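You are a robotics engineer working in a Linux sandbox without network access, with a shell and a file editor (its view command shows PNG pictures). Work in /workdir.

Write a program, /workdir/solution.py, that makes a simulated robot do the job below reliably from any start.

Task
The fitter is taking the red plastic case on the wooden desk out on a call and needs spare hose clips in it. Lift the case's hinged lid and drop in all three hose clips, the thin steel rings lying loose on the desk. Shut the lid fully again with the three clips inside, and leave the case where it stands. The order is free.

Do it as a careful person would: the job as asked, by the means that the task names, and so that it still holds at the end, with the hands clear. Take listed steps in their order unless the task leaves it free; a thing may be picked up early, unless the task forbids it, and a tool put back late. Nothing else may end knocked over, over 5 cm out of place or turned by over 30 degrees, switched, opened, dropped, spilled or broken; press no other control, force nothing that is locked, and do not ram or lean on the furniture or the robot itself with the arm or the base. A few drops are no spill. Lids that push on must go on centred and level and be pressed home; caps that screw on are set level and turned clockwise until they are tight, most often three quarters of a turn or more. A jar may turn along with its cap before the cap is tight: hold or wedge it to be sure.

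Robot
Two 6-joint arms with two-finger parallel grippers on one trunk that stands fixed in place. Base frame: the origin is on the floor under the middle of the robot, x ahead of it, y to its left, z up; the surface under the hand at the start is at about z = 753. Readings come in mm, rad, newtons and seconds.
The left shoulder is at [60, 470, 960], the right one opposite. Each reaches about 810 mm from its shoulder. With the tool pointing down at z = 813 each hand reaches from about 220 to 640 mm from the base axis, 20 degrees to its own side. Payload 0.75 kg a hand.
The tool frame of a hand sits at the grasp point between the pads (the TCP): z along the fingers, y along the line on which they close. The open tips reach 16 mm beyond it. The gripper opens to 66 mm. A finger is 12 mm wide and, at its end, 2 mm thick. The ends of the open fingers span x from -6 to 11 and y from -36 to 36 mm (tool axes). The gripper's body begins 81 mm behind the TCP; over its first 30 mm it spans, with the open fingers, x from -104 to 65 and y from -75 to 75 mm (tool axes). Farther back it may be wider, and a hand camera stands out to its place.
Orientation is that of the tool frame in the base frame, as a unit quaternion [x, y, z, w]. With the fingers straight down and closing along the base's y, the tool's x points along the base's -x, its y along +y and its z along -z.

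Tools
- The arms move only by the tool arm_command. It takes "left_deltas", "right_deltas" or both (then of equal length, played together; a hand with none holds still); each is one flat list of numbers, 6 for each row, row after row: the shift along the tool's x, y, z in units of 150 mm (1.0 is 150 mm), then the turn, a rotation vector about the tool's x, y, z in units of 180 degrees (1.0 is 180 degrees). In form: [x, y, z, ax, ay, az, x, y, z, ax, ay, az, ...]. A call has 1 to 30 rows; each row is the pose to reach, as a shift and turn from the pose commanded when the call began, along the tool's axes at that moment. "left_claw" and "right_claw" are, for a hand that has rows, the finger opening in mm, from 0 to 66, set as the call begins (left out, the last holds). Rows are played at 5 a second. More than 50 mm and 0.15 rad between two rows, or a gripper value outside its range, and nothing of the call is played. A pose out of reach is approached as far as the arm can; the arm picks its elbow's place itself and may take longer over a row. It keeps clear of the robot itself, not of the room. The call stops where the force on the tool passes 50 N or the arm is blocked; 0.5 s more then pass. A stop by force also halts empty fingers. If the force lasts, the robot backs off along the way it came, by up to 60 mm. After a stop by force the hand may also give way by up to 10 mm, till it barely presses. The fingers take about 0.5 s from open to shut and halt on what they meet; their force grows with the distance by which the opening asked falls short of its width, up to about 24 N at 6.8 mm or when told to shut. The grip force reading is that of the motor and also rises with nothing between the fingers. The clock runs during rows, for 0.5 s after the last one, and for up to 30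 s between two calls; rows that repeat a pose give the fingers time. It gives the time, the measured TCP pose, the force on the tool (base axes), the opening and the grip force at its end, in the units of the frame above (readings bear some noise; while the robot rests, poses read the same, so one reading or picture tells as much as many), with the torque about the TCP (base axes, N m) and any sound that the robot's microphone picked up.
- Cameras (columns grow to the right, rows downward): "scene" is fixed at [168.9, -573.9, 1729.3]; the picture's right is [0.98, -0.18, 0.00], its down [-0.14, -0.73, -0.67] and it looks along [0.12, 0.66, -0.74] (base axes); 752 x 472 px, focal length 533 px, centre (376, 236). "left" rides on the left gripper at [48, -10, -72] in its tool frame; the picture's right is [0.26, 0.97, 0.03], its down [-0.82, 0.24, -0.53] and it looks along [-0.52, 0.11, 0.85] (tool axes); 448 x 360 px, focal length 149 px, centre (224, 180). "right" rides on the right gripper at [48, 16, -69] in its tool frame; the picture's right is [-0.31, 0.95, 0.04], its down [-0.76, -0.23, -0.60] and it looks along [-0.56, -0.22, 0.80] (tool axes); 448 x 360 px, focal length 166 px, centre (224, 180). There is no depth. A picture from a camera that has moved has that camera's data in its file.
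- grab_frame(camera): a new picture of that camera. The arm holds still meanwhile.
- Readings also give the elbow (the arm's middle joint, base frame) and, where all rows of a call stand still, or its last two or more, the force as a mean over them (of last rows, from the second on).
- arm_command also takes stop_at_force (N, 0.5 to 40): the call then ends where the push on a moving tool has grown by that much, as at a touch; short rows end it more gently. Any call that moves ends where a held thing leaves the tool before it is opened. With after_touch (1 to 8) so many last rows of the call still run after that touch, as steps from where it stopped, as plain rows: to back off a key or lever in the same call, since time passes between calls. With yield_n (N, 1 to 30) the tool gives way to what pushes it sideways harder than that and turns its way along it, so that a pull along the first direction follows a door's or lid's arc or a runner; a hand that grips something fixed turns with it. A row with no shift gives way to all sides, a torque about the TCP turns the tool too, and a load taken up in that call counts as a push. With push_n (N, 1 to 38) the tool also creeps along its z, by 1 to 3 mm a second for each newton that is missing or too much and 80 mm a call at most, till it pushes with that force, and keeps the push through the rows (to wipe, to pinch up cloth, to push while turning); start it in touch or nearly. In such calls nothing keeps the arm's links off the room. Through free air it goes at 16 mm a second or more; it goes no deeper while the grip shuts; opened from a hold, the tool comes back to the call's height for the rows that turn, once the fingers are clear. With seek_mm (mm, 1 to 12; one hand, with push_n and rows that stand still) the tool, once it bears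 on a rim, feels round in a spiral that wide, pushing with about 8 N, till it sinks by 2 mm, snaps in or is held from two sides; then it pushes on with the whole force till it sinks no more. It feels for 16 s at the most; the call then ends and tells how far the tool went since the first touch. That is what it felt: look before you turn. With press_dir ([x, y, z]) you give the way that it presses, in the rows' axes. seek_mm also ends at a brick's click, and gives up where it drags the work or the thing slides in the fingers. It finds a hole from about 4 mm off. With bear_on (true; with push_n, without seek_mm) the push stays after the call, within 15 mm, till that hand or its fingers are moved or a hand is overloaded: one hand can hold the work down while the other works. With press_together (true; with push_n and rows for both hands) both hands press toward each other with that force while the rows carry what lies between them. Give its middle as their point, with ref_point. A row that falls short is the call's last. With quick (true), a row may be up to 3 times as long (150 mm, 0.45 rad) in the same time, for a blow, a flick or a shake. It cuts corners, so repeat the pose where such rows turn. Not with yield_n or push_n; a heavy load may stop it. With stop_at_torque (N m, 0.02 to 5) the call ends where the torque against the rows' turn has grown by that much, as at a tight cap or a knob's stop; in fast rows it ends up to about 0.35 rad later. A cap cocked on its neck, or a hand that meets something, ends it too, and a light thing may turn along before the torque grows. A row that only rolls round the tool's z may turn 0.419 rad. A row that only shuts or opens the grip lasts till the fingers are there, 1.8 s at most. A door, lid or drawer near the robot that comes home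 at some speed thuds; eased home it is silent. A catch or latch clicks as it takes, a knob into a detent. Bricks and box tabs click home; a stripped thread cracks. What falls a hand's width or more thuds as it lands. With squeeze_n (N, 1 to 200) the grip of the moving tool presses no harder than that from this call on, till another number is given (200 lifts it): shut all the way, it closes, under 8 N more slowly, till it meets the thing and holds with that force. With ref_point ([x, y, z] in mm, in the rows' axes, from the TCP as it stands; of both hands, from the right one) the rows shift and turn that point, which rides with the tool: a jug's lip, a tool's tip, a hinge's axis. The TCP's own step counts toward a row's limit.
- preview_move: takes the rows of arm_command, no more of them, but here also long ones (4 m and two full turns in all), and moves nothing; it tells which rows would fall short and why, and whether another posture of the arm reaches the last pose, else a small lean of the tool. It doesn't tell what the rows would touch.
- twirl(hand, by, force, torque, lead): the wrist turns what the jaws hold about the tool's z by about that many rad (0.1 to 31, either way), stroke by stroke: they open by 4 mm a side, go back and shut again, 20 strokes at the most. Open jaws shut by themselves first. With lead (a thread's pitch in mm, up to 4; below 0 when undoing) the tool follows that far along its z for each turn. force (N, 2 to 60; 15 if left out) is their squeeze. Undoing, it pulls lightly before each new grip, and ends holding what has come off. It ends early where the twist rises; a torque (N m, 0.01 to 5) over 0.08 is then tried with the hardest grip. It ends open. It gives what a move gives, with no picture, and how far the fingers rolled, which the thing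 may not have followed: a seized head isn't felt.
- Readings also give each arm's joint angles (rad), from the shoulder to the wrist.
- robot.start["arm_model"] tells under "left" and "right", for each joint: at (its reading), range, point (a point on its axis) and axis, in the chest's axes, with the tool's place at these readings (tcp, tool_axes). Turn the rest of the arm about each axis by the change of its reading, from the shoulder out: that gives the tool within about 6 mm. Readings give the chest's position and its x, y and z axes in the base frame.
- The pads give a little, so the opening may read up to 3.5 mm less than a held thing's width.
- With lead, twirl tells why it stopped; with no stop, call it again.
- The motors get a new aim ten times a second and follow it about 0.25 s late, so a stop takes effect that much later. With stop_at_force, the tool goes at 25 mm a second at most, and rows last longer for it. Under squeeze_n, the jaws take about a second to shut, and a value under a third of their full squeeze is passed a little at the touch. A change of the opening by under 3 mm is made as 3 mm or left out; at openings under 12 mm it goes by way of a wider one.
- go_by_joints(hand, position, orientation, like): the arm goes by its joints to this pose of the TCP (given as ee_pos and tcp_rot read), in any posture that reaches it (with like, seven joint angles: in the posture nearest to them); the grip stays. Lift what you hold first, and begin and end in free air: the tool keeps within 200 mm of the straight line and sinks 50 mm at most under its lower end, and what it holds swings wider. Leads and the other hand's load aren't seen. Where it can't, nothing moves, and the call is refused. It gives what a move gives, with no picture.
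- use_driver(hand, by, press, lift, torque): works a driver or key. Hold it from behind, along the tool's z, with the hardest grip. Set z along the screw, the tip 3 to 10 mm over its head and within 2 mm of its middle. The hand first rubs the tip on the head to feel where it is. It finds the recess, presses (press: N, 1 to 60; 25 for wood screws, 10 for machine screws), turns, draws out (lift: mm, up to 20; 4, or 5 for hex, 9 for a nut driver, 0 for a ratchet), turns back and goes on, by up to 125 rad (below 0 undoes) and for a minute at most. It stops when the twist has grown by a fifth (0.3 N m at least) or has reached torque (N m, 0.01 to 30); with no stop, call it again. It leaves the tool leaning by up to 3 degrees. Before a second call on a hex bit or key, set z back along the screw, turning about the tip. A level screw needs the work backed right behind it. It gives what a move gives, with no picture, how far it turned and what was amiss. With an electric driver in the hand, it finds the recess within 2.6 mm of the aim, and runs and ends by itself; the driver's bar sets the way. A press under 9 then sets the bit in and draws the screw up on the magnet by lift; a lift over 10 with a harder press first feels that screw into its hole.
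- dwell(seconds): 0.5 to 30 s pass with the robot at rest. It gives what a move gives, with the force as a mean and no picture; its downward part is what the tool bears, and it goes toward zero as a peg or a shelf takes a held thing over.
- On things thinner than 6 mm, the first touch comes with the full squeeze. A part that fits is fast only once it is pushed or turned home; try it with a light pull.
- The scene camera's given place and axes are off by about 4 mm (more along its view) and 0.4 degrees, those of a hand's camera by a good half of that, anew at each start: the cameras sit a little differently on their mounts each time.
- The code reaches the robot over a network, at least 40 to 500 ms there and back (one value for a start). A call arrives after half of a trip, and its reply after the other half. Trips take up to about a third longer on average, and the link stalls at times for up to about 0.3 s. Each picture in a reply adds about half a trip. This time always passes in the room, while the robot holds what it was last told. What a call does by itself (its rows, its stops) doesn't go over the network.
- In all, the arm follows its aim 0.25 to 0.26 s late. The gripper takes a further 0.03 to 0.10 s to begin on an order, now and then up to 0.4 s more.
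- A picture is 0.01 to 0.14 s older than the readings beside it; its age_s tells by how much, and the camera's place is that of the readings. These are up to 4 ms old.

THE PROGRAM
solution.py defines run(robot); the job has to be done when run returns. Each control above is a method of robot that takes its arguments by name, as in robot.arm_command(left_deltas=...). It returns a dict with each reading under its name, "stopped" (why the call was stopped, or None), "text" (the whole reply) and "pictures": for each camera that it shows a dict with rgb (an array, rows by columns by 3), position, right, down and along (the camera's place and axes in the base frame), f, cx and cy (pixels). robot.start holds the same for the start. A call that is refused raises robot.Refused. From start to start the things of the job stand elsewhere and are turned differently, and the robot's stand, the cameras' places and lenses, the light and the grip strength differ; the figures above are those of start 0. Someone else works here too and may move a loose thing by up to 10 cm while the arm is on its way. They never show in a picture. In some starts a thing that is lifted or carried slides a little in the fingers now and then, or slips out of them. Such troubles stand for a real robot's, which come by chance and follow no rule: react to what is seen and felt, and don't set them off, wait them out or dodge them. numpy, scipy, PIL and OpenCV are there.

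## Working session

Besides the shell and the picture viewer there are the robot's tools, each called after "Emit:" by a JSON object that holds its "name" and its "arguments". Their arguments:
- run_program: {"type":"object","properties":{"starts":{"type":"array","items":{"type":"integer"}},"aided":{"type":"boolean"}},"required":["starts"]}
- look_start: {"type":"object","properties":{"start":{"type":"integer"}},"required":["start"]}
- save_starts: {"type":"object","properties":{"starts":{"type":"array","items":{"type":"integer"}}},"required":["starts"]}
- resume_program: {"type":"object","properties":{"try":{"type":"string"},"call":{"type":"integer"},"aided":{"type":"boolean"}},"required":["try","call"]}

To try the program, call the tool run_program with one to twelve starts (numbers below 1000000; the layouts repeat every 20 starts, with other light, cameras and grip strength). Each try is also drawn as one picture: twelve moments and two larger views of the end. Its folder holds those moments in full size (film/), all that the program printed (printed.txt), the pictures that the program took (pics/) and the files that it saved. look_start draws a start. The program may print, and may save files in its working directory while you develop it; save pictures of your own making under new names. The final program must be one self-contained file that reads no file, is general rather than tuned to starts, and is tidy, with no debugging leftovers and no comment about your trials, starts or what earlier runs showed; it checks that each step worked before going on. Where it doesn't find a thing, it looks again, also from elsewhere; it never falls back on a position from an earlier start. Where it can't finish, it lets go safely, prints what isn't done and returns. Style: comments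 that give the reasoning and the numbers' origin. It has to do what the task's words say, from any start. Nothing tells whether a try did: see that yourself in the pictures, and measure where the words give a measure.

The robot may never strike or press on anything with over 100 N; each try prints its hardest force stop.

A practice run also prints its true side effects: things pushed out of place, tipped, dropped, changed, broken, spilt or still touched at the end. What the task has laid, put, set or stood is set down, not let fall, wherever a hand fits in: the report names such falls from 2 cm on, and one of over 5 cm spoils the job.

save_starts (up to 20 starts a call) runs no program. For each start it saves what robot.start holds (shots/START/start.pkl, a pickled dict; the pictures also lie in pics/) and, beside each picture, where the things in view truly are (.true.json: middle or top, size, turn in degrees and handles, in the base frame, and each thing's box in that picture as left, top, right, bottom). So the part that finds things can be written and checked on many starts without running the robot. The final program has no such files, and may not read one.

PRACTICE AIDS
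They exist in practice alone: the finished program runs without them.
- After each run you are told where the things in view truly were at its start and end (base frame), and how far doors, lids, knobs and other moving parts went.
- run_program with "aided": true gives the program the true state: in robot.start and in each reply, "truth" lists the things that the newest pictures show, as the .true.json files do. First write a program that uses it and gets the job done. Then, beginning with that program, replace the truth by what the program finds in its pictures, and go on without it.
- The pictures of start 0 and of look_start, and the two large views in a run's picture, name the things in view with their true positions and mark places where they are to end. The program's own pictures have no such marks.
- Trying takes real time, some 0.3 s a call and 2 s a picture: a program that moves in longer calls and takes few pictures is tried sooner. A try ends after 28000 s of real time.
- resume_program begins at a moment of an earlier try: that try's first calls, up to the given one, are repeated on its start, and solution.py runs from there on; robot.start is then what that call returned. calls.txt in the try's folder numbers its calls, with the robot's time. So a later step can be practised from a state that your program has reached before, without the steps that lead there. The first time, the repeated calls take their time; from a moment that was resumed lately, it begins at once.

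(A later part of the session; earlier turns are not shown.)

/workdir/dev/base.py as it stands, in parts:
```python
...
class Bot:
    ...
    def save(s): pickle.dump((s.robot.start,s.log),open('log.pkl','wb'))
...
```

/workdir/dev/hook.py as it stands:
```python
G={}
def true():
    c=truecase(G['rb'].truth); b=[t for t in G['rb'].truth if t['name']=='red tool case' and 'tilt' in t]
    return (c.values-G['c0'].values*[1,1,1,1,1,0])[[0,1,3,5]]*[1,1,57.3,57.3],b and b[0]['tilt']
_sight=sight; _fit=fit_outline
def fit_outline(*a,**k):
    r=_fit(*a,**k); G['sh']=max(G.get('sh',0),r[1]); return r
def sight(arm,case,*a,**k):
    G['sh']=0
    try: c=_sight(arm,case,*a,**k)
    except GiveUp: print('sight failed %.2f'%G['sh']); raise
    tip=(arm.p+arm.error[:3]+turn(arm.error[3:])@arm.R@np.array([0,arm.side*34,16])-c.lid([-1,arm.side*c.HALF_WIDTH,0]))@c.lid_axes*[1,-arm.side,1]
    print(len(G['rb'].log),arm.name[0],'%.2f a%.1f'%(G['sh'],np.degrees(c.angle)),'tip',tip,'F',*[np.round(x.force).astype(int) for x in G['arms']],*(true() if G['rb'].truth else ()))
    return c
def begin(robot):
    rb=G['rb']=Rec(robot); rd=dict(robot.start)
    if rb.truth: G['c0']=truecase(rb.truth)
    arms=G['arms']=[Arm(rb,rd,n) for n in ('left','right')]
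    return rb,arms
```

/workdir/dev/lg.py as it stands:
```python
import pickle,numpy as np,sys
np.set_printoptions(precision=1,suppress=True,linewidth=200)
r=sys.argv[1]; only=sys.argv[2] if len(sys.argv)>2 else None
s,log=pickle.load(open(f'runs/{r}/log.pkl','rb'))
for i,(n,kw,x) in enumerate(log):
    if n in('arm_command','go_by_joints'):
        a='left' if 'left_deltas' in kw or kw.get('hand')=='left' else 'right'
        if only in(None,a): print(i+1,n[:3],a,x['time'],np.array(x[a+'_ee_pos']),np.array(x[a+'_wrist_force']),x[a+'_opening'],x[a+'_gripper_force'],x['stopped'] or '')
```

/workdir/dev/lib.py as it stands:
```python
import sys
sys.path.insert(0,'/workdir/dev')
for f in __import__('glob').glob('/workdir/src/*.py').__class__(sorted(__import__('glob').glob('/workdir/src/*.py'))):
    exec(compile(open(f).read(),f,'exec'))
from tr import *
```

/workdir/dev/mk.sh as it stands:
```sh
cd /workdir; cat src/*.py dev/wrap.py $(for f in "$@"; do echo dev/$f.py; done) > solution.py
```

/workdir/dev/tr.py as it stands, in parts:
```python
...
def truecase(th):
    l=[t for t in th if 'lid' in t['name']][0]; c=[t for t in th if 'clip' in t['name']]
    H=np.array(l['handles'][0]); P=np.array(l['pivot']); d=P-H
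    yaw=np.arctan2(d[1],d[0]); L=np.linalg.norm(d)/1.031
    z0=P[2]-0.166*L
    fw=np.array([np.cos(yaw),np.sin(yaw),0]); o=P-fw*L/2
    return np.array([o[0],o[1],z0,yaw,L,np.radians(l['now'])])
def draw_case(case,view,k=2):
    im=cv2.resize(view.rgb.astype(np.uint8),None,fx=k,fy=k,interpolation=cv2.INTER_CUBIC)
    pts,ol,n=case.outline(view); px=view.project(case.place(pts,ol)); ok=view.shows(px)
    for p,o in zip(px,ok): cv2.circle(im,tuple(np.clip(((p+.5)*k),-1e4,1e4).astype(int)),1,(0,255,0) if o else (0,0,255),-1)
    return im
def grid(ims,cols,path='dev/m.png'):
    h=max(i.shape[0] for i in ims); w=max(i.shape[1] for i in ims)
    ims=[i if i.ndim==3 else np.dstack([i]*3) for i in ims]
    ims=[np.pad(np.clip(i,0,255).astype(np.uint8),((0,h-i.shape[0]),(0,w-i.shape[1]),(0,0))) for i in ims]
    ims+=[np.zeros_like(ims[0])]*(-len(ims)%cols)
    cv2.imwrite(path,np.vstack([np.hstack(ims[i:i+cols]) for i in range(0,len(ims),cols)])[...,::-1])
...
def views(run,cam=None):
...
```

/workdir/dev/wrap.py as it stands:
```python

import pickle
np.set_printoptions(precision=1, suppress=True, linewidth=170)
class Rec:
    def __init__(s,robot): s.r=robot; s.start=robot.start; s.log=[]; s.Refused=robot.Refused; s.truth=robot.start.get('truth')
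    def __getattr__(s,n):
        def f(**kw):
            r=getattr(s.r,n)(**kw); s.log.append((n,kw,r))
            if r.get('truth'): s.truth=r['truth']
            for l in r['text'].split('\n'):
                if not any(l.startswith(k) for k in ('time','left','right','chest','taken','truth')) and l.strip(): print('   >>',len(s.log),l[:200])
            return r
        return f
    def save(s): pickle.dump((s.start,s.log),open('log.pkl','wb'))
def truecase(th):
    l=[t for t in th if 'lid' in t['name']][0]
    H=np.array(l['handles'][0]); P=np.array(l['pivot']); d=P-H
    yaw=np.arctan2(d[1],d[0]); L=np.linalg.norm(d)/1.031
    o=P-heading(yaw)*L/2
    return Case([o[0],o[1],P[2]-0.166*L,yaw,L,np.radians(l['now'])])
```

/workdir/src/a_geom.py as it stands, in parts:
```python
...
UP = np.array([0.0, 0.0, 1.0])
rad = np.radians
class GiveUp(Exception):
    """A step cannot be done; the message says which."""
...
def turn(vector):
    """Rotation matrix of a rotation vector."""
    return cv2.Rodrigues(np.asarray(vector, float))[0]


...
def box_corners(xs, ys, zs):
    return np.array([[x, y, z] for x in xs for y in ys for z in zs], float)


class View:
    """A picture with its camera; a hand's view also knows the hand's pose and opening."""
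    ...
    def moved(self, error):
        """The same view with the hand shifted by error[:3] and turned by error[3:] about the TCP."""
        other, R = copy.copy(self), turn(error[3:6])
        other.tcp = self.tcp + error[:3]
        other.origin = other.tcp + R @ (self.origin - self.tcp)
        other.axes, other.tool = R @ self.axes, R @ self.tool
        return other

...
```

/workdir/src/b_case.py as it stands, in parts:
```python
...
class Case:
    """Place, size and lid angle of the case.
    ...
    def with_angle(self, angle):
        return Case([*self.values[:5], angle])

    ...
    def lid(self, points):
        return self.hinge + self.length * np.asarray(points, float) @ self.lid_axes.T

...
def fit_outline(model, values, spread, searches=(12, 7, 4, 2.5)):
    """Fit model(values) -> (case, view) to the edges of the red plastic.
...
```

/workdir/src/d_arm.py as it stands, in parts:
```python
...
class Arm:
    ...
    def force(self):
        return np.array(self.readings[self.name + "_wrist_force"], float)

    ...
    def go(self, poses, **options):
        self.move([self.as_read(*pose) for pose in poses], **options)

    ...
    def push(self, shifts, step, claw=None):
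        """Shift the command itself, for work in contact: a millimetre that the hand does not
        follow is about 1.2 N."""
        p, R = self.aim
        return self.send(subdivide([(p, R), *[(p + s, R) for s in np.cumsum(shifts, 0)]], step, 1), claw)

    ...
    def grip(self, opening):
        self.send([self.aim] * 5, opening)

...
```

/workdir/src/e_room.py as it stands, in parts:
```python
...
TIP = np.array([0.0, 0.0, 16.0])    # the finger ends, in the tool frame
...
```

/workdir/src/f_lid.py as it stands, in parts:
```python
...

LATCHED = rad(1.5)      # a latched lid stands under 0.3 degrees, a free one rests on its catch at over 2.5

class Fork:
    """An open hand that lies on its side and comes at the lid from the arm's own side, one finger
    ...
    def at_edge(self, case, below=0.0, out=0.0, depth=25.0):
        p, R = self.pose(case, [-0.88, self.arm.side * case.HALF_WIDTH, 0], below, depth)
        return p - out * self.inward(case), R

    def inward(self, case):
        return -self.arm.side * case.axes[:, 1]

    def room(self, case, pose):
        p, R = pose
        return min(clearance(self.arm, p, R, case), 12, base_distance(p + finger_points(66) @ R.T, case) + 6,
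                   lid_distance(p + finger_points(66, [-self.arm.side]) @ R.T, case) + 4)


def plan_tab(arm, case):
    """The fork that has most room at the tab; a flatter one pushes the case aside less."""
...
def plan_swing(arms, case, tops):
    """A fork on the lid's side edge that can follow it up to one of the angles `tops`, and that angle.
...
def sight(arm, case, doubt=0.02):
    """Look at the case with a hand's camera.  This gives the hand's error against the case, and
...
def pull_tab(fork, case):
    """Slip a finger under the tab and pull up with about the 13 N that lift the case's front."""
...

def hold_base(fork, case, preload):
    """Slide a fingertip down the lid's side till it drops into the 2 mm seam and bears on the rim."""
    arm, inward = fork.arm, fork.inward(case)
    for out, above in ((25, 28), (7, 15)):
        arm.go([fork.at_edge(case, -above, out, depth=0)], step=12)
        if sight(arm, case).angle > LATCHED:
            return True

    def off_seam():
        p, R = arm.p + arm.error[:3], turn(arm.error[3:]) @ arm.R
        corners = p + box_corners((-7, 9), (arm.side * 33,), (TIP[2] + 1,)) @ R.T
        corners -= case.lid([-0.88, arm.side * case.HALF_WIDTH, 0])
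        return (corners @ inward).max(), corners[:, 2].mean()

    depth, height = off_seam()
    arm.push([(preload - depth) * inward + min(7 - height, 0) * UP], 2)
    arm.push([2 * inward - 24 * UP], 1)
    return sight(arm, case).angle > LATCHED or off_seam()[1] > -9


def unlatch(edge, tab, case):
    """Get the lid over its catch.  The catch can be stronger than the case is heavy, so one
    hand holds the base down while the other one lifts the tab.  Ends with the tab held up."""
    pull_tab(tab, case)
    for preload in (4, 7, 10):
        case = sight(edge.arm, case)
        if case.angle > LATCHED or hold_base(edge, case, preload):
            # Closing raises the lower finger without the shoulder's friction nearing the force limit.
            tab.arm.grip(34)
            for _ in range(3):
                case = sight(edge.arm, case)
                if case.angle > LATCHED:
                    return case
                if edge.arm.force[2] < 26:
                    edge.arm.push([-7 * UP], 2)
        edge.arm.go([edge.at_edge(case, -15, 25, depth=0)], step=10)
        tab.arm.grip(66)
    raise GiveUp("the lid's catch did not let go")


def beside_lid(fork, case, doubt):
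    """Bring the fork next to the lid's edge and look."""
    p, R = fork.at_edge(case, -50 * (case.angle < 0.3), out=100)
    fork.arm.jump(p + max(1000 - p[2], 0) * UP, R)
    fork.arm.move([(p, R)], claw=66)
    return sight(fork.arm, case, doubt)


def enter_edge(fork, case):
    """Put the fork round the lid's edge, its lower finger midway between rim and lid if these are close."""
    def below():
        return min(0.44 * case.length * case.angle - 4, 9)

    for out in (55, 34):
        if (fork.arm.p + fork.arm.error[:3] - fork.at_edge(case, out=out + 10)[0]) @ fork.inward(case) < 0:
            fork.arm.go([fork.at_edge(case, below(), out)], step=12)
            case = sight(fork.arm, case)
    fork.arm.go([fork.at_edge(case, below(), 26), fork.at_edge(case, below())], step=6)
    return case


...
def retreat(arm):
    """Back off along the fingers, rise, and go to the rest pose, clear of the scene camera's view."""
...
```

Emit:
{"name": "run_program", "arguments": {"starts": [21,13], "aided": true}}

```text
start 21: the program ran to its end; ended at 66 s after 43 calls; force stops 0; side effects: tool case lid is still touched; picture: runs/019_start21/film.png
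truly, at the start (base frame, mm): tool case lid middle [557.0, -49.0, 827.0], turned to -0.0 degrees (shut 0.0, open 60.0); hose clip middle [356.0, -373.0, 752.0], turned -177.0 degrees; hose clip middle [426.0, 232.0, 752.0], turned -13.0 degrees; hose clip middle [519.0, -263.0, 752.0], turned -112.0 degrees
truly, at the end (base frame, mm): tool case lid middle [562.0, -40.0, 828.0], turned to 0.0 degrees (shut 0.0, open 60.0); hose clip middle [356.0, -373.0, 752.0], turned -177.0 degrees; hose clip middle [426.0, 232.0, 752.0], turned -13.0 degrees; hose clip middle [519.0, -263.0, 752.0], turned -112.0 degrees; threading die middle [452.0, -29.0, 759.0], turned -99.0 degrees; threading die middle [441.0, -98.0, 759.0], turned -99.0 degrees; threading die middle [456.0, 41.0, 759.0], turned -101.0 degrees; threading die middle [554.0, -109.0, 759.0], turned -95.0 degrees; red tool case middle [562.0, -40.0, 776.0], turned -96.0 degrees; threading die middle [667.0, -123.0, 759.0], turned -101.0 degrees
truly, parts that move: tool case lid turns from 0 (shut) to 60 (open) degrees: -0 at the start, -0 to -0 on the way, 0 at the end
3 r 0.96 a0.0 tip [ 39.5 -74.   44.2] F [ 0  1 -2] [-10  -1   6] [0. 0. 0. 0.] 0
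6 l 0.97 a0.0 tip [-47.    9.7  53.7] F [-6  6 10] [-11  -1   7] [0. 0. 0. 0.] 0
8 l 0.96 a0.0 tip [-26.6  57.4   5.5] F [-5  7 10] [-10  -2   6] [0. 0. 0. 0.] 0
10 l 0.95 a0.0 tip [-18.8  81.2  -4.3] F [-7 10  8] [-11  -2   6] [0. 0. 0. 0.] 0
14 r 0.95 a0.0 tip [ 40.  -74.4  43.7] F [ 10 -12 -26] [-10  -2   6] [-0.5  0.5 -0.1  0. ] 0
16 r 0.94 a0.0 tip [ 43.  -26.1  25.1] F [  9 -12 -24] [-10  -5   7] [-0.5  0.5 -0.1  0. ] 0
18 r 0.95 a0.0 tip [42.9 -8.  13.2] F [ 10 -11 -25] [-10  -6   6] [-0.5  0.5 -0.1  0. ] 0
21 r 0.94 a0.0 tip [ 46.4  -1.6 -17.1] F [ 10  -7 -23] [-11 -11  12] [ 0.   1.5 -0.5  0. ] 0
24 r 0.95 a0.0 tip [ 42.6 -25.8  11.4] F [  9  -8 -23] [ 10   5 -10] [ 0.   1.5 -0.5  0. ] 0
26 r 0.95 a0.0 tip [ 40.6 -25.2  24.2] F [  9  -8 -23] [  9   3 -12] [ 0.   1.5 -0.5  0. ] 0
28 r 0.95 a0.0 tip [42.6 -8.6 12.1] F [  8  -7 -25] [-9 -5  7] [ 0.   1.5 -0.5  0. ] 0
31 r 0.97 a0.0 tip [ 48.1  -1.3 -15.8] F [  7  -6 -21] [-10 -11  11] [ 1.5  4.4 -1.1  0. ] 0
34 r 0.97 a0.0 tip [ 43.3 -25.2  14.4] F [  8  -7 -22] [ 10   6 -13] [ 1.5  4.4 -1.1  0. ] 0
36 r 0.96 a0.0 tip [ 44.2 -26.   26.3] F [  8  -6 -21] [ 10   4 -12] [ 1.5  4.4 -1.1  0. ] 0
38 r 0.95 a0.0 tip [43.1 -7.4 13.6] F [  7  -6 -20] [-10  -6   6] [ 1.5  4.4 -1.1  0. ] 0
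41 r 0.96 a0.0 tip [ 47.3  -1.5 -16.4] F [  7  -4 -20] [-11 -12  14] [ 4.   8.8 -2.1  0. ] 0
GIVEUP the lid's catch did not let go

start 13: the program ran to its end; ended at 78 s after 47 calls; force stops 0; side effects: tool case lid is still touched; picture: runs/019_start13/film.png
truly, at the start (base frame, mm): tool case lid middle [494.0, 125.0, 821.0], turned to -0.0 degrees (shut 0.0, open 60.0); hose clip middle [462.0, -239.0, 756.0], turned -71.0 degrees; hose clip middle [426.0, 437.0, 756.0], turned 74.0 degrees; hose clip middle [462.0, -136.0, 756.0], turned 177.0 degrees
truly, at the end (base frame, mm): tool case lid middle [498.0, 98.0, 821.0], turned to 0.1 degrees (shut 0.0, open 60.0); hose clip middle [462.0, -239.0, 756.0], turned -71.0 degrees; hose clip middle [426.0, 437.0, 756.0], turned 74.0 degrees; hose clip middle [462.0, -136.0, 756.0], turned 177.0 degrees; threading die middle [402.0, 107.0, 762.0], turned -99.0 degrees; threading die middle [393.0, 47.0, 762.0], turned -99.0 degrees; threading die middle [405.0, 168.0, 762.0], turned -100.0 degrees; threading die middle [506.0, 160.0, 762.0], turned -100.0 degrees; red tool case middle [499.0, 98.0, 776.0], turned -96.0 degrees; threading die middle [603.0, 151.0, 762.0], turned -95.0 degrees; supplier card middle [542.0, 536.0, 751.0], turned 44.0 degrees; small mug middle [675.0, 499.0, 793.0], turned -22.0 degrees; far pedestal top drawer middle [381.0, 591.0, 579.0], slid to 20.0 (shut 0.0, open 400.0)
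truly, parts that move: tool case lid turns from 0 (shut) to 60 (open) degrees: -0 at the start, -0 to 0.1 on the way, 0.1 at the end; far pedestal top drawer slides from 0 (shut) to 400 (open) mm: 20 at the start, 20 to 20 on the way, 20 at the end
5 l 0.96 a0.0 tip [ 32.4 -68.6  30.2] F [-7  0  8] [1 0 2] [0. 0. 0. 0.] 0
8 r 0.97 a0.0 tip [-46.2  -3.4  54.6] F [-8 -3  7] [-4 -8  8] [0. 0. 0. 0.] 0
10 r 0.94 a0.0 tip [-21.6  48.9   4. ] F [-8 -2  7] [ -5 -12   8] [0. 0. 0. 0.] 0
12 r 0.90 a0.0 tip [-15.1  69.2  -6. ] F [-9 -2  7] [ -4 -12   6] [0. 0. 0. 0.] 0
18 l 0.93 a0.0 tip [ 36.4 -72.3  29.3] F [-9 -1  6] [  7  12 -26] [-2.  -2.4  0.9  0.1] 0
20 l 0.93 a0.0 tip [ 34.6 -23.5  26.9] F [3 2 6] [  8  13 -26] [-2.  -2.4  0.9  0.1] 0
22 l 0.93 a0.0 tip [36.4 -7.5 12.6] F [-8  3  8] [  7  13 -25] [-2.  -2.4  0.9  0.1] 0
25 l 0.94 a0.0 tip [ 34.7  -0.3 -14.8] F [-9  6 13] [  9  10 -24] [-0.  -7.   0.3  0.1] 0
28 l 0.92 a0.0 tip [ 37.7 -25.8   8.6] F [  8  -2 -13] [  9  12 -25] [-0.  -7.   0.3  0.1] 0
30 l 0.94 a0.0 tip [ 36.5 -26.6  24.5] F [  8  -2 -12] [ 10  12 -24] [-0.  -7.   0.3  0.1] 0
32 l 0.93 a0.0 tip [38.6 -7.3 13.8] F [-7  2  8] [  9  12 -25] [-0.  -7.   0.3  0.1] 0
35 l 0.91 a0.0 tip [ 35.9  -0.7 -12.1] F [-9 10 17] [  8   7 -23] [  3.  -15.6  -1.6   0.1] 0
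38 l 0.94 a0.0 tip [ 37.7 -25.7  12.4] F [ -3  -2 -11] [  8   8 -22] [  2.  -15.6  -1.6   0.1] 0
40 l 0.94 a0.0 tip [ 37.3 -25.8  25. ] F [  9   0 -13] [  8  10 -23] [  1.5 -15.6  -1.6   0.1] 0
42 l 0.93 a0.0 tip [38.3 -7.1 14.3] F [-9  3  8] [  7   9 -22] [  1.5 -15.6  -1.6   0.1] 0
45 l 0.93 a0.0 tip [ 37.1  -0.8 -11.5] F [-8 11 17] [  7   4 -21] [  4.  -27.4  -4.2   0.1] 0
GIVEUP the lid's catch did not let go
```

```bash
cd /workdir && cat > dev/e16.py <<'EOF'
def run(robot):
    rb,arms=begin(robot)
    try:
        for a in arms:
            if abs(a.p[1])<400: retreat(a)
        case=G['c0']
        edge,top=plan_swing(arms,case,rad([55,51,47])); case=beside_lid(edge,case,.04)
        tab=plan_tab(next(a for a in arms if a is not edge.arm),case); pull_tab(tab,case)
        arm=edge.arm; inward=edge.inward(case)
        for skew,lean in ((80,52),(80,62),(60,52),(80,72)):
            fork=Fork(arm,skew,lean); print('====',skew,lean)
            for out, above in ((25, 24), (7, 12)):
                arm.go([fork.at_edge(case, -above, out, depth=0)], step=12); sight(arm,case)
            p, R = arm.p + arm.error[:3], turn(arm.error[3:]) @ arm.R
            c = p + box_corners((-7, 9), (arm.side * 33,), (TIP[2] + 1,)) @ R.T-case.lid([-0.88, arm.side * case.HALF_WIDTH, 0])
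            depth,height=(c @ inward).max(), c[:, 2].mean()
            p0=arm.p; a0=tab.arm.p
            def st(): print('   in %.1f z %.1f'%((arm.p-p0)@inward+depth,(arm.p-p0)[2]+height),'Fin %.0f Fz %.0f'%(-arm.force@inward,arm.force[2]),'A in %.1f Fin %.0f Fz %.0f'%((tab.arm.p-a0)@inward,tab.arm.force@inward,tab.arm.force[2]))
            st()
            arm.push([(8 - depth) * inward + min(5 - height, 0) * UP], 2); tab.arm.push([-7*inward],3); st()
            for k in range(9):
                arm.push([-3*UP],1); st()
                if arm.force[2]>30 or (arm.p-p0)[2]+height<-12: break
            sight(arm,case)
            tab.arm.push([7*inward],3)
            arm.go([fork.at_edge(case, -15, 25, depth=0)], step=10)
    except GiveUp as e: print('GIVEUP',e)
    finally: rb.save()
EOF
sh dev/mk.sh hook e16
```

```text
(no output)
```

Emit:
{"name": "run_program", "arguments": {"starts": [21], "aided": true}}

```text
start 21: the program ran to its end; ended at 109 s after 80 calls; force stops 0; side effects: none; picture: runs/020_start21/film.png
truly, at the start (base frame, mm): tool case lid middle [557.0, -49.0, 827.0], turned to -0.0 degrees (shut 0.0, open 60.0); hose clip middle [356.0, -373.0, 752.0], turned -177.0 degrees; hose clip middle [426.0, 232.0, 752.0], turned -13.0 degrees; hose clip middle [519.0, -263.0, 752.0], turned -112.0 degrees
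truly, at the end (base frame, mm): tool case lid middle [573.0, -27.0, 827.0], turned to -0.0 degrees (shut 0.0, open 60.0); hose clip middle [356.0, -373.0, 752.0], turned -177.0 degrees; hose clip middle [426.0, 232.0, 752.0], turned -13.0 degrees; hose clip middle [519.0, -263.0, 752.0], turned -112.0 degrees; threading die middle [452.0, -81.0, 759.0], turned -101.0 degrees; threading die middle [464.0, -13.0, 759.0], turned -101.0 degrees; threading die middle [564.0, -96.0, 759.0], turned -96.0 degrees; red tool case middle [574.0, -27.0, 776.0], turned -98.0 degrees; threading die middle [677.0, -113.0, 759.0], turned -103.0 degrees
truly, parts that move: tool case lid turns from 0 (shut) to 60 (open) degrees: -0 at the start, -0 to 0.1 on the way, -0 at the end
  in 9.6 z 0.4 Fin 22 Fz 31 A in -1.5 Fin 4 Fz -16
28 r 0.96 a0.0 tip [46.2 -0.1  0.5] F [  0   4 -16] [-22 -21  31] [ 4.5  5.9 -0.9  0. ] 0
==== 80 62
32 r 0.91 a0.0 tip [ 44.1 -27.9  22.2] F [ 10 -12 -21] [4 2 5] [ 5.   7.4 -1.1  0. ] 0
34 r 0.97 a0.0 tip [43.2 -8.   9.3] F [ 12 -12 -21] [-10  -7   7] [ 5.   7.4 -1.1  0. ] 0
   in -5.2 z 9.7 Fin 8 Fz 7 A in 0.0 Fin -11 Fz -21
   in 3.2 z 1.9 Fin 15 Fz 8 A in -0.4 Fin 10 Fz -13
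   in 3.4 z 1.7 Fin 15 Fz 13 A in -0.7 Fin 10 Fz -12
   in 3.9 z 1.5 Fin 17 Fz 15 A in -0.7 Fin 10 Fz -13
   in 4.9 z 1.4 Fin 18 Fz 18 A in -0.9 Fin 9 Fz -14
   in 6.0 z 1.2 Fin 19 Fz 20 A in -0.9 Fin 9 Fz -13
   in 6.4 z 0.8 Fin 20 Fz 23 A in -1.0 Fin 9 Fz -13
   in 7.0 z -0.6 Fin 19 Fz 24 A in -1.0 Fin 7 Fz -13
   in 7.9 z -15.6 Fin 9 Fz 8 A in -1.4 Fin 7 Fz -14
44 r 0.90 a0.0 tip [ 41.6  -1.4 -15.1] F [  0   7 -14] [-10  -8   8] [ 8.5 11.8 -1.8  0.1] 0
==== 60 52
48 r 1.00 a1.5 tip [ 46.8 -25.7  22. ] F [ 11 -14 -21] [  0  -3 -10] [ 8.5 12.3 -2.   0.1] 0
50 r 0.92 a0.0 tip [41.6 -6.9  2.7] F [ 12 -12 -21] [-8 -9  6] [ 8.5 12.3 -2.   0.1] 0
   in -1.2 z 2.9 Fin 9 Fz 6 A in 0.0 Fin -12 Fz -21
   in 4.6 z 1.8 Fin 19 Fz 9 A in -0.6 Fin 11 Fz -12
   in 5.2 z 1.7 Fin 19 Fz 15 A in -0.5 Fin 9 Fz -12
   in 6.1 z 1.5 Fin 21 Fz 18 A in -0.6 Fin 10 Fz -12
   in 7.4 z 1.2 Fin 18 Fz 19 A in -2.2 Fin 6 Fz -13
   in 8.2 z 0.7 Fin 19 Fz 21 A in -7.1 Fin 1 Fz -9
   in 9.0 z 0.5 Fin 19 Fz 23 A in -7.2 Fin 1 Fz -9
   in 9.6 z -10.8 Fin 11 Fz 12 A in -7.3 Fin 0 Fz -9
   in 10.2 z -11.2 Fin 11 Fz 12 A in -7.3 Fin 1 Fz -9
   in 11.1 z -11.4 Fin 13 Fz 17 A in -7.3 Fin 2 Fz -8
   in 11.3 z -11.6 Fin 17 Fz 19 A in -7.3 Fin 1 Fz -9
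62 r 1.00 a0.0 tip [ 43.2  -3.4 -11.6] F [ 0  1 -9] [-13 -16  19] [14.5 18.2 -2.9  0. ] 0
==== 80 72
66 r 0.95 a0.0 tip [ 41.9 -27.7  22.6] F [  6 -10 -12] [-10  -3   7] [14.5 18.2 -2.9  0. ] 0
68 r 0.94 a0.0 tip [41.7 -6.6 11.6] F [  6  -9 -12] [-11  -5   7] [14.5 18.2 -2.9  0. ] 0
   in -3.8 z 12.2 Fin 6 Fz 7 A in 0.0 Fin -8 Fz -12
   in 4.8 z 5.9 Fin 16 Fz 10 A in -3.3 Fin 5 Fz -7
   in 4.9 z 3.4 Fin 13 Fz 11 A in -3.4 Fin 5 Fz -7
   in 5.8 z 1.6 Fin 14 Fz 14 A in -3.4 Fin 4 Fz -7
   in 6.2 z 1.2 Fin 19 Fz 18 A in -3.3 Fin 5 Fz -7
   in 6.3 z 0.7 Fin 18 Fz 19 A in -2.9 Fin 4 Fz -7
   in 6.4 z -7.7 Fin 10 Fz 9 A in -2.8 Fin 4 Fz -7
   in 6.6 z -11.6 Fin 10 Fz 10 A in -2.8 Fin 4 Fz -8
   in 6.6 z -15.5 Fin 11 Fz 12 A in -2.7 Fin 4 Fz -8
78 r 0.94 a0.0 tip [ 44.7  -1.4 -15.7] F [-3  4 -8] [-11 -10  12] [16.  21.6 -3.7  0. ] 0
```

```bash
cd /workdir && head -22 runs/020_start21/printed.txt
```

```text
3 r 0.96 a0.0 tip [ 40.2 -74.4  44.6] F [ 0  1 -2] [-9 -2  6] [0. 0. 0. 0.] 0
6 l 0.97 a0.0 tip [-47.    9.9  53.7] F [-6  6 10] [-10  -2   7] [0. 0. 0. 0.] 0
8 l 0.96 a0.0 tip [-26.4  57.2   6.1] F [-5  7  9] [-9 -2  6] [0. 0. 0. 0.] 0
10 l 0.95 a0.0 tip [-19.5  80.3  -6.2] F [-7 10  8] [-10  -2   6] [0. 0. 0. 0.] 0
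==== 80 52
15 r 0.98 a0.0 tip [ 42.8 -26.6  18.3] F [ 10 -11 -24] [-2 -2 -9] [-0.5  0.5 -0.1  0. ] 0
17 r 0.98 a0.0 tip [43.1 -8.3 11.2] F [ 10 -12 -24] [-11  -7   5] [-0.5  0.5 -0.1  0. ] 0
   in -5.3 z 11.4 Fin 7 Fz 5 A in 0.0 Fin -11 Fz -24
   in 4.2 z 1.9 Fin 13 Fz 7 A in -1.4 Fin 7 Fz -15
   in 4.4 z 1.8 Fin 16 Fz 13 A in -1.4 Fin 7 Fz -16
   in 5.4 z 1.1 Fin 16 Fz 15 A in -1.4 Fin 6 Fz -14
   in 6.2 z 1.1 Fin 15 Fz 18 A in -1.5 Fin 6 Fz -14
   in 6.9 z 1.0 Fin 19 Fz 21 A in -1.7 Fin 5 Fz -15
   in 7.4 z 0.8 Fin 19 Fz 25 A in -1.6 Fin 5 Fz -14
   in 8.5 z 0.6 Fin 20 Fz 25 A in -1.6 Fin 5 Fz -16
   in 8.9 z 0.5 Fin 21 Fz 28 A in -1.6 Fin 5 Fz -15
   in 9.6 z 0.4 Fin 22 Fz 31 A in -1.5 Fin 4 Fz -16
28 r 0.96 a0.0 tip [46.2 -0.1  0.5] F [  0   4 -16] [-22 -21  31] [ 4.5  5.9 -0.9  0. ] 0
==== 80 62
32 r 0.91 a0.0 tip [ 44.1 -27.9  22.2] F [ 10 -12 -21] [4 2 5] [ 5.   7.4 -1.1  0. ] 0
34 r 0.97 a0.0 tip [43.2 -8.   9.3] F [ 12 -12 -21] [-10  -7   7] [ 5.   7.4 -1.1  0. ] 0
   in -5.2 z 9.7 Fin 8 Fz 7 A in 0.0 Fin -11 Fz -21
```

```bash
cd /workdir && python - <<'EOF'
s=open('src/f_lid.py').read()
a=s.index("def hold_base("); b=s.index("def beside_lid(")
s=s[:a]+'''def hold_base(fork, case, preload):
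    """Slide a fingertip down the lid's side till its edge catches on the base's rim in the 2 mm seam.
    `preload` is how far (mm) it is commanded into the wall.  True if it caught or the lid is free."""
    arm, inward = fork.arm, fork.inward(case)
    for out, above in ((25, 26), (7, 12)):
        arm.go([fork.at_edge(case, -above, out, depth=0)], step=12)
        if sight(arm, case).angle > LATCHED:
            return True

    def off_seam():
        p, R = arm.p + arm.error[:3], turn(arm.error[3:]) @ arm.R
        corners = p + box_corners((-7, 9), (arm.side * 33,), (TIP[2] + 1,)) @ R.T
        corners -= case.lid([-0.88, arm.side * case.HALF_WIDTH, 0])
        return (corners @ inward).max(), corners[:, 2].mean()

    depth, height = off_seam()
    arm.push([(preload - depth) * inward + min(5 - height, 0) * UP, -14 * UP], 1.2)
    return sight(arm, case).angle > LATCHED or off_seam()[1] > -6


def unlatch(edge, tab, case):
    """Get the lid over its catch.  The catch can be stronger than the case is heavy, so one
    hand holds the base down while the other one lifts the tab.  Ends with the tab held up."""
    # The steeper the finger, the better its edge holds; the other finger leaves the lid 11 mm to rise.
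    lean = np.degrees(np.arcsin(((case.LID_TOP + case.HINGE - case.RIM) * case.length + 11) / 66))
    pawl = max((Fork(edge.arm, skew, lean) for skew in (80, 90, 70, 100, 60)),
               key=lambda fork: min(fork.room(case, fork.at_edge(case, depth=0)), 2))
    pull_tab(tab, case)
    for preload in (7, 9, 11):
        case = sight(edge.arm, case)
        if case.angle < LATCHED:
            if hold_base(pawl, case, preload):
                # Closing raises the lower finger without the shoulder's friction nearing the force limit.
                tab.arm.grip(40)
                case = sight(edge.arm, case)
                for opening in (28, 18, 18):
                    if case.angle < LATCHED and edge.arm.force[2] < 29:
                        edge.arm.push([-6 * UP - edge.inward(case)], 2)
                        tab.arm.grip(opening)
                        case = sight(edge.arm, case)
            edge.arm.go([pawl.at_edge(case, -8, 8, depth=0), pawl.at_edge(case, -25, 60, depth=0)], step=10)
            case = sight(edge.arm, case.with_angle(case.angle + 0.02))
        if case.angle > LATCHED:
            return case
        tab.arm.grip(66)
    raise GiveUp("the lid's catch did not let go")


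'''+s[b:]
s=s.replace("LATCHED = rad(1.5) ","LATCHED = rad(1.2) ")
s=s.replace('''        if (fork.arm.p + fork.arm.error[:3] - fork.at_edge(case, out=out + 10)[0]) @ fork.inward(case) < 0:
            fork.arm.go([fork.at_edge(case, below(), out)], step=12)
            case = sight(fork.arm, case)
''','''        fork.arm.go([fork.at_edge(case, below() - 0.3 * (out - 30), out)], step=12)
        case = sight(fork.arm, case)
''').replace("for out in (55, 34):","for out in (60, 36):")
open('src/f_lid.py','w').write(s)
s=open('dev/hook.py').read()
s=s.replace("for x in G['arms']],","for x in G['arms']],'g',*['%.0f/%.0f'%(x.opening,x.readings[x.name+'_gripper_force']) for x in G['arms'] if x is not arm],")
open('dev/hook.py','w').write(s)
EOF
sh dev/mk.sh hook e15
```

```text
(no output)
```

Emit:
{"name": "run_program", "arguments": {"starts": [21,13], "aided": true}}

```text
start 21: the program ran to its end; ended at 94 s after 55 calls; force stops 0; side effects: none; picture: runs/021_start21/film.png
truly, at the start (base frame, mm): tool case lid middle [557.0, -49.0, 827.0], turned to -0.0 degrees (shut 0.0, open 60.0); hose clip middle [356.0, -373.0, 752.0], turned -177.0 degrees; hose clip middle [426.0, 232.0, 752.0], turned -13.0 degrees; hose clip middle [519.0, -263.0, 752.0], turned -112.0 degrees
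truly, at the end (base frame, mm): tool case lid middle [561.0, -46.0, 838.0], turned to 3.4 degrees (shut 0.0, open 60.0); hose clip middle [356.0, -373.0, 752.0], turned -177.0 degrees; hose clip middle [426.0, 232.0, 752.0], turned -13.0 degrees; hose clip middle [519.0, -263.0, 752.0], turned -112.0 degrees
truly, parts that move: tool case lid turns from 0 (shut) to 60 (open) degrees: -0 at the start, -0 to 53.5 on the way, 3.4 at the end
3 r 0.96 a0.0 tip [ 40.2 -74.4  44.6] F [ 0  1 -2] [-9 -2  6] g 66/0 [0. 0. 0. 0.] 0
6 l 0.96 a0.0 tip [-46.8  10.   53.6] F [-6  6 10] [-10  -2   7] g 66/0 [0. 0. 0. 0.] 0
8 l 0.95 a0.0 tip [-26.4  57.6   5.4] F [-5  7 10] [-9 -2  6] g 66/0 [0. 0. 0. 0.] 0
10 l 0.95 a0.0 tip [-19.7  80.5  -5.6] F [-7 10  8] [-10  -2   6] g 66/0 [0. 0. 0. 0.] 0
14 r 0.93 a0.0 tip [ 40.6 -74.8  44.3] F [ 10 -12 -26] [-9 -2  6] g 66/0 [-0.5  0.5 -0.1  0. ] 0
16 r 0.98 a0.0 tip [ 43.7 -26.9  20.5] F [ 10 -12 -26] [ -2  -2 -10] g 66/0 [-0.5  0.5 -0.1  0. ] 0
18 r 0.97 a0.0 tip [41.8 -7.4  9.5] F [ 10 -12 -25] [-11  -5   5] g 66/0 [-0.5  0.5 -0.1  0. ] 0
20 r 0.97 a0.0 tip [44.9  0.2  1. ] F [  9  -6 -22] [-16 -16  21] g 66/0 [ 1.5  2.5 -0.4  0. ] 0
22 r 0.95 a2.7 tip [ 46.5  -0.  -11.3] F [  6  -3 -18] [-13 -11  15] g 41/3 [ 2.2  3.5 -0.8  2.3] 0
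24 r 0.95 a3.3 tip [ 43.7 -63.1  20.9] F [  1  -1 -14] [13  6 -8] g 40/1 [ 2.1  3.5 -0.8  2.6] 0
26 r 0.96 a2.9 tip [ 45.2 -35.   -2.3] F [  1  -1 -14] [-10  -2   8] g 40/1 [ 2.1  3.5 -0.8  2.6] 0
28 r 0.96 a3.1 tip [ 47.5 -13.2 -10.9] F [  2  -3 -13] [-10  -6   8] g 40/1 [ 2.1  3.5 -0.8  2.6] 0
37 r 0.88 a55.2 tip [ 56.7 -65.3  -9.7] F [ 3 -1 -8] [25  4  0] g 66/0 [ 1.6  3.9 -0.9 53.5] 0
43 r 0.96 a55.1 tip [ 48.5 -75.8   1. ] F [ 2 -1 -8] [-1 -1 -8] g 66/0 [ 1.6  3.9 -0.9 53.5] 0
45 r 0.94 a55.1 tip [ 45.5 -37.2  -9.6] F [ 3  0 -8] [22  2  0] g 66/0 [ 1.6  3.9 -0.9 53.5] 0
47 r 0.93 a55.2 tip [ 49.6 -11.4 -18.6] F [ 2 -1 -7] [-6 -2  2] g 66/0 [ 1.6  3.9 -0.9 53.5] 0
51 r 0.91 a8.7 tip [39.3 20.6 -1.6] F [ 2 -1 -7] [4 2 4] g 66/0 [ 2.1  3.6 -0.8  7.8] 0
[ 1.9  3.5 -0.8  3.4] []

start 13: the program ran to its end; ended at 131 s after 74 calls; force stops 0; side effects: none; picture: runs/021_start13/film.png
truly, at the start (base frame, mm): tool case lid middle [494.0, 125.0, 821.0], turned to -0.0 degrees (shut 0.0, open 60.0); hose clip middle [462.0, -239.0, 756.0], turned -71.0 degrees; hose clip middle [426.0, 437.0, 756.0], turned 74.0 degrees; hose clip middle [462.0, -136.0, 756.0], turned 177.0 degrees
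truly, at the end (base frame, mm): tool case lid middle [516.0, 116.0, 841.0], turned to 7.3 degrees (shut 0.0, open 60.0); hose clip middle [462.0, -239.0, 756.0], turned -71.0 degrees; red tool case top [513.0, 117.0, 755.0], turned -94.0 degrees; hose clip middle [426.0, 437.0, 756.0], turned 74.0 degrees; hose clip middle [462.0, -136.0, 756.0], turned 177.0 degrees
truly, parts that move: tool case lid turns from 0 (shut) to 60 (open) degrees: -0 at the start, -0 to 49.4 on the way, 7.3 at the end; far pedestal top drawer slides from 0 (shut) to 400 (open) mm: 20 at the start, 20 to 20 on the way, 20 at the end
5 l 0.95 a0.0 tip [ 33.1 -69.   30.2] F [-6  0  8] [1 0 2] g 66/0 [0. 0. 0. 0.] 0
8 r 0.97 a0.0 tip [-46.9  -3.3  55.6] F [-6 -1  7] [-5 -8  7] g 66/0 [0. 0. 0. 0.] 0
10 r 0.94 a0.0 tip [-20.7  49.4   3.8] F [-6 -1  7] [ -6 -12   8] g 66/0 [0. 0. 0. 0.] 0
12 r 0.92 a0.0 tip [-16.1  68.4  -5.3] F [-6  0  7] [ -5 -12   7] g 66/0 [0. 0. 0. 0.] 0
17 l 0.95 a0.0 tip [ 37.1 -72.7  30. ] F [-7  0  6] [  9  15 -25] g 66/0 [-2.  -2.4  0.9  0.1] 0
19 l 0.98 a1.2 tip [ 42.3 -31.8  23.7] F [  1   2 -10] [ 10  15 -25] g 66/0 [-2.  -2.4  0.9  0.1] 0
21 l 0.94 a0.0 tip [ 40.7 -29.8  14.6] F [  1   1 -10] [  7  12 -23] g 41/4 [-2.2 -1.9  0.7  0.1] 2
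24 l 0.95 a0.0 tip [ 43.  -28.1  10.5] F [ 2  1 -2] [  7  12 -23] g 29/4 [-2.  -1.4  0.5  0.1] 3
27 l 0.96 a0.0 tip [ 45.3 -26.9   6.9] F [-1  0  6] [  8  11 -22] g 20/4 [-1.1 -1.4  0.5  0.1] 4
30 l 0.96 a0.0 tip [ 46.1 -27.4   2.2] F [2 0 6] [  7  12 -22] g 20/5 [-1.1 -1.4  0.5  0.1] 4
32 l 0.94 a0.0 tip [ 36.3 -63.5  14.1] F [13 -4 -8] [  7  11 -23] g 20/5 [-1.1 -1.4  0.5  0.1] 4
34 l 0.98 a0.0 tip [ 42.  -65.5  34.1] F [12 -3 -9] [  8  12 -22] g 66/0 [-4.  -2.4  0.9  0.1] 0
36 l 0.97 a0.0 tip [ 35.9 -23.4  30.8] F [ 8  0 -1] [  8  13 -23] g 66/0 [-4.  -2.4  0.9  0.1] 0
38 l 0.96 a0.0 tip [35.  -5.7  8.2] F [-10   4   5] [  7  12 -23] g 66/0 [-4.  -2.4  0.9  0.1] 0
40 l 0.96 a0.0 tip [38.5  0.2 -3.4] F [-6 10 13] [  7   9 -23] g 66/0 [-2.5 -3.9  0.7  0.1] 0
42 l 0.96 a3.0 tip [ 39.2   0.4 -15.4] F [-8  9 12] [  4   6 -20] g 42/4 [-1.8 -4.4  0.9  2.5] 0
44 l 0.95 a4.0 tip [ 39.6 -61.2  17.7] F [13 -4 -8] [  3   4 -14] g 41/2 [-2.1 -3.9  0.7  3.6] 0
46 l 0.95 a3.8 tip [ 36.  -30.3  -3.5] F [-8 -1  8] [  2   4 -14] g 41/1 [-2.1 -3.9  0.7  3.7] 0
48 l 0.94 a3.8 tip [ 41.6 -13.6 -11.3] F [-8  2  7] [  3   4 -14] g 41/1 [-2.1 -3.9  0.7  3.8] 0
57 l 0.88 a52.3 tip [ 36.1 -68.5 -13.2] F [-4 -2  2] [ 2  2 -8] g 66/0 [17.9 -7.9 -2.9 49.4] 0
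63 l 0.84 a55.0 tip [ 39.2 -80.9 -22.9] F [ 3  0 -7] [ 2  2 -8] g 66/0 [17.9 -7.9 -2.9 49.4] 0
65 l 0.81 a52.7 tip [ 46.3 -31.3 -11.9] F [-18   2   0] [ 2  2 -7] g 66/0 [17.9 -7.9 -2.9 49.4] 0
67 l 0.85 a52.2 tip [ 43.  -10.6 -15.5] F [21  0 -2] [ 2  1 -7] g 66/0 [17.9 -7.9 -2.9 49.4] 0
70 l 0.97 a13.8 tip [ 31.1  27.6 -29.1] F [3 0 7] [ 2  2 -8] g 66/0 [17.5 -8.3 -2.8 13.1] 0
[17.2 -8.1 -2.8  7.3] []
```

```bash
cd /workdir && python dev/lg.py 021_start13 | sed -n 28,45p; cat > dev/t9.py <<'EOF'
exec(open('/workdir/dev/lib.py').read())
np.set_printoptions(precision=1)
run=sys.argv[1]; s,vs=views(run); ims=[]
for i in map(int,sys.argv[2:]):
    c,pic,hand,th=vs[i]; case=Case(truecase(th)); v=View(pic,hand)
    if c=='scene': ims.append(draw_case(case,v,1)); continue
    x,sh=max([fit_outline(lambda e:(case.with_angle(e[6]),v.moved(e)),[*np.zeros(6),case.angle],[10,10,10,.07,.07,.07,.001],se) for se in ((25,14,7,4,2.5),(40,25,14,8,4,2.5))],key=lambda f:f[1])
    print(i,c,sh,x[:3],np.degrees(x[3:])); ims.append(draw_case(case,v.moved(x)))
grid(ims,2)
EOF
python dev/t9.py 021_start13 18 19 21 23
```

```text
45 arm left 71.8 [385.2 272.9 864. ] [-7.7 -0.9  7.6] 66.1 0.1 
47 arm left 73.9 [390.5 256.9 856. ] [-7.7  2.4  6.8] 66.1 0.0 
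49 arm left 77.0 [391.1 220.3 855.1] [-8.6  3.8  6.9] 66.1 0.2 
50 arm right 79.0 [327.6 103.5 859.4] [ 0.1 -1.5 -8.3] 65.5 0.0 
51 arm right 80.5 [330.2 107.8 838.6] [ -7.8 -10.7  10.2] 65.5 0.0 
52 arm right 83.0 [313.5  51.5 963. ] [ -2.4  -0.6 -11.3] 65.5 0.0 
53 go_ right 87.2 [ 304.4 -468.  1148.8] [ 2.7  1.8 -7.6] 65.5 0.1 
54 arm left 93.9 [ 527.9  216.9 1049.8] [-20.6   1.1  -3.2] 66.1 0.1 
55 arm left 94.9 [ 528.1  216.9 1050. ] [-20.4   1.9  -4.3] 66.1 0.0 
56 arm left 97.7 [ 523.6  306.5 1049.6] [-4.5 -2.   2.4] 66.1 0.0 
58 arm left 100.1 [ 525.5  363.3 1061.8] [-16.2  -4.5  -1.4] 66.1 0.1 
59 go_ left 102.5 [ 305.8  469.8 1152.3] [12.2  0.7  7.6] 66.1 0.0 
61 go_ left 105.3 [ 510.6  310.  1035.5] [-17.   -0.2   0.2] 66.1 0.0 
62 arm left 106.5 [ 515.8  311.5 1042.2] [ 2.6  0.2 -6.8] 66.1 0.0 
64 arm left 109.0 [ 528.2  267.9 1043.8] [-17.6   1.5   0.2] 66.1 0.1 
66 arm left 111.1 [ 522.9  249.  1045.3] [20.6  0.2 -2.5] 66.1 0.2 
68 arm left 114.2 [ 519.5  215.8 1044.6] [-17.8   3.5  -0.8] 66.1 0.0 
69 arm left 121.0 [406.5 217.8 888.3] [ 3.1 -0.5  6.7] 66.1 0.1 
18 left 0.9320987654320988 [-11.7 -10.5  -7.9] [ 3.  -0.8 -4.6  3.8]
19 left 0.7641509433962265 [ -3.  -10.7 -18.1] [ 3.8 -0.2 -2.2 49.4]
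21 left 0.7735849056603774 [ -1.1   0.9 -16.5] [ 1.8 -0.2 -1.6 49.4]
23 left 0.7795275590551181 [ -3.9 -11.4 -18.3] [ 3.7 -0.7 -2.2 49.4]
```

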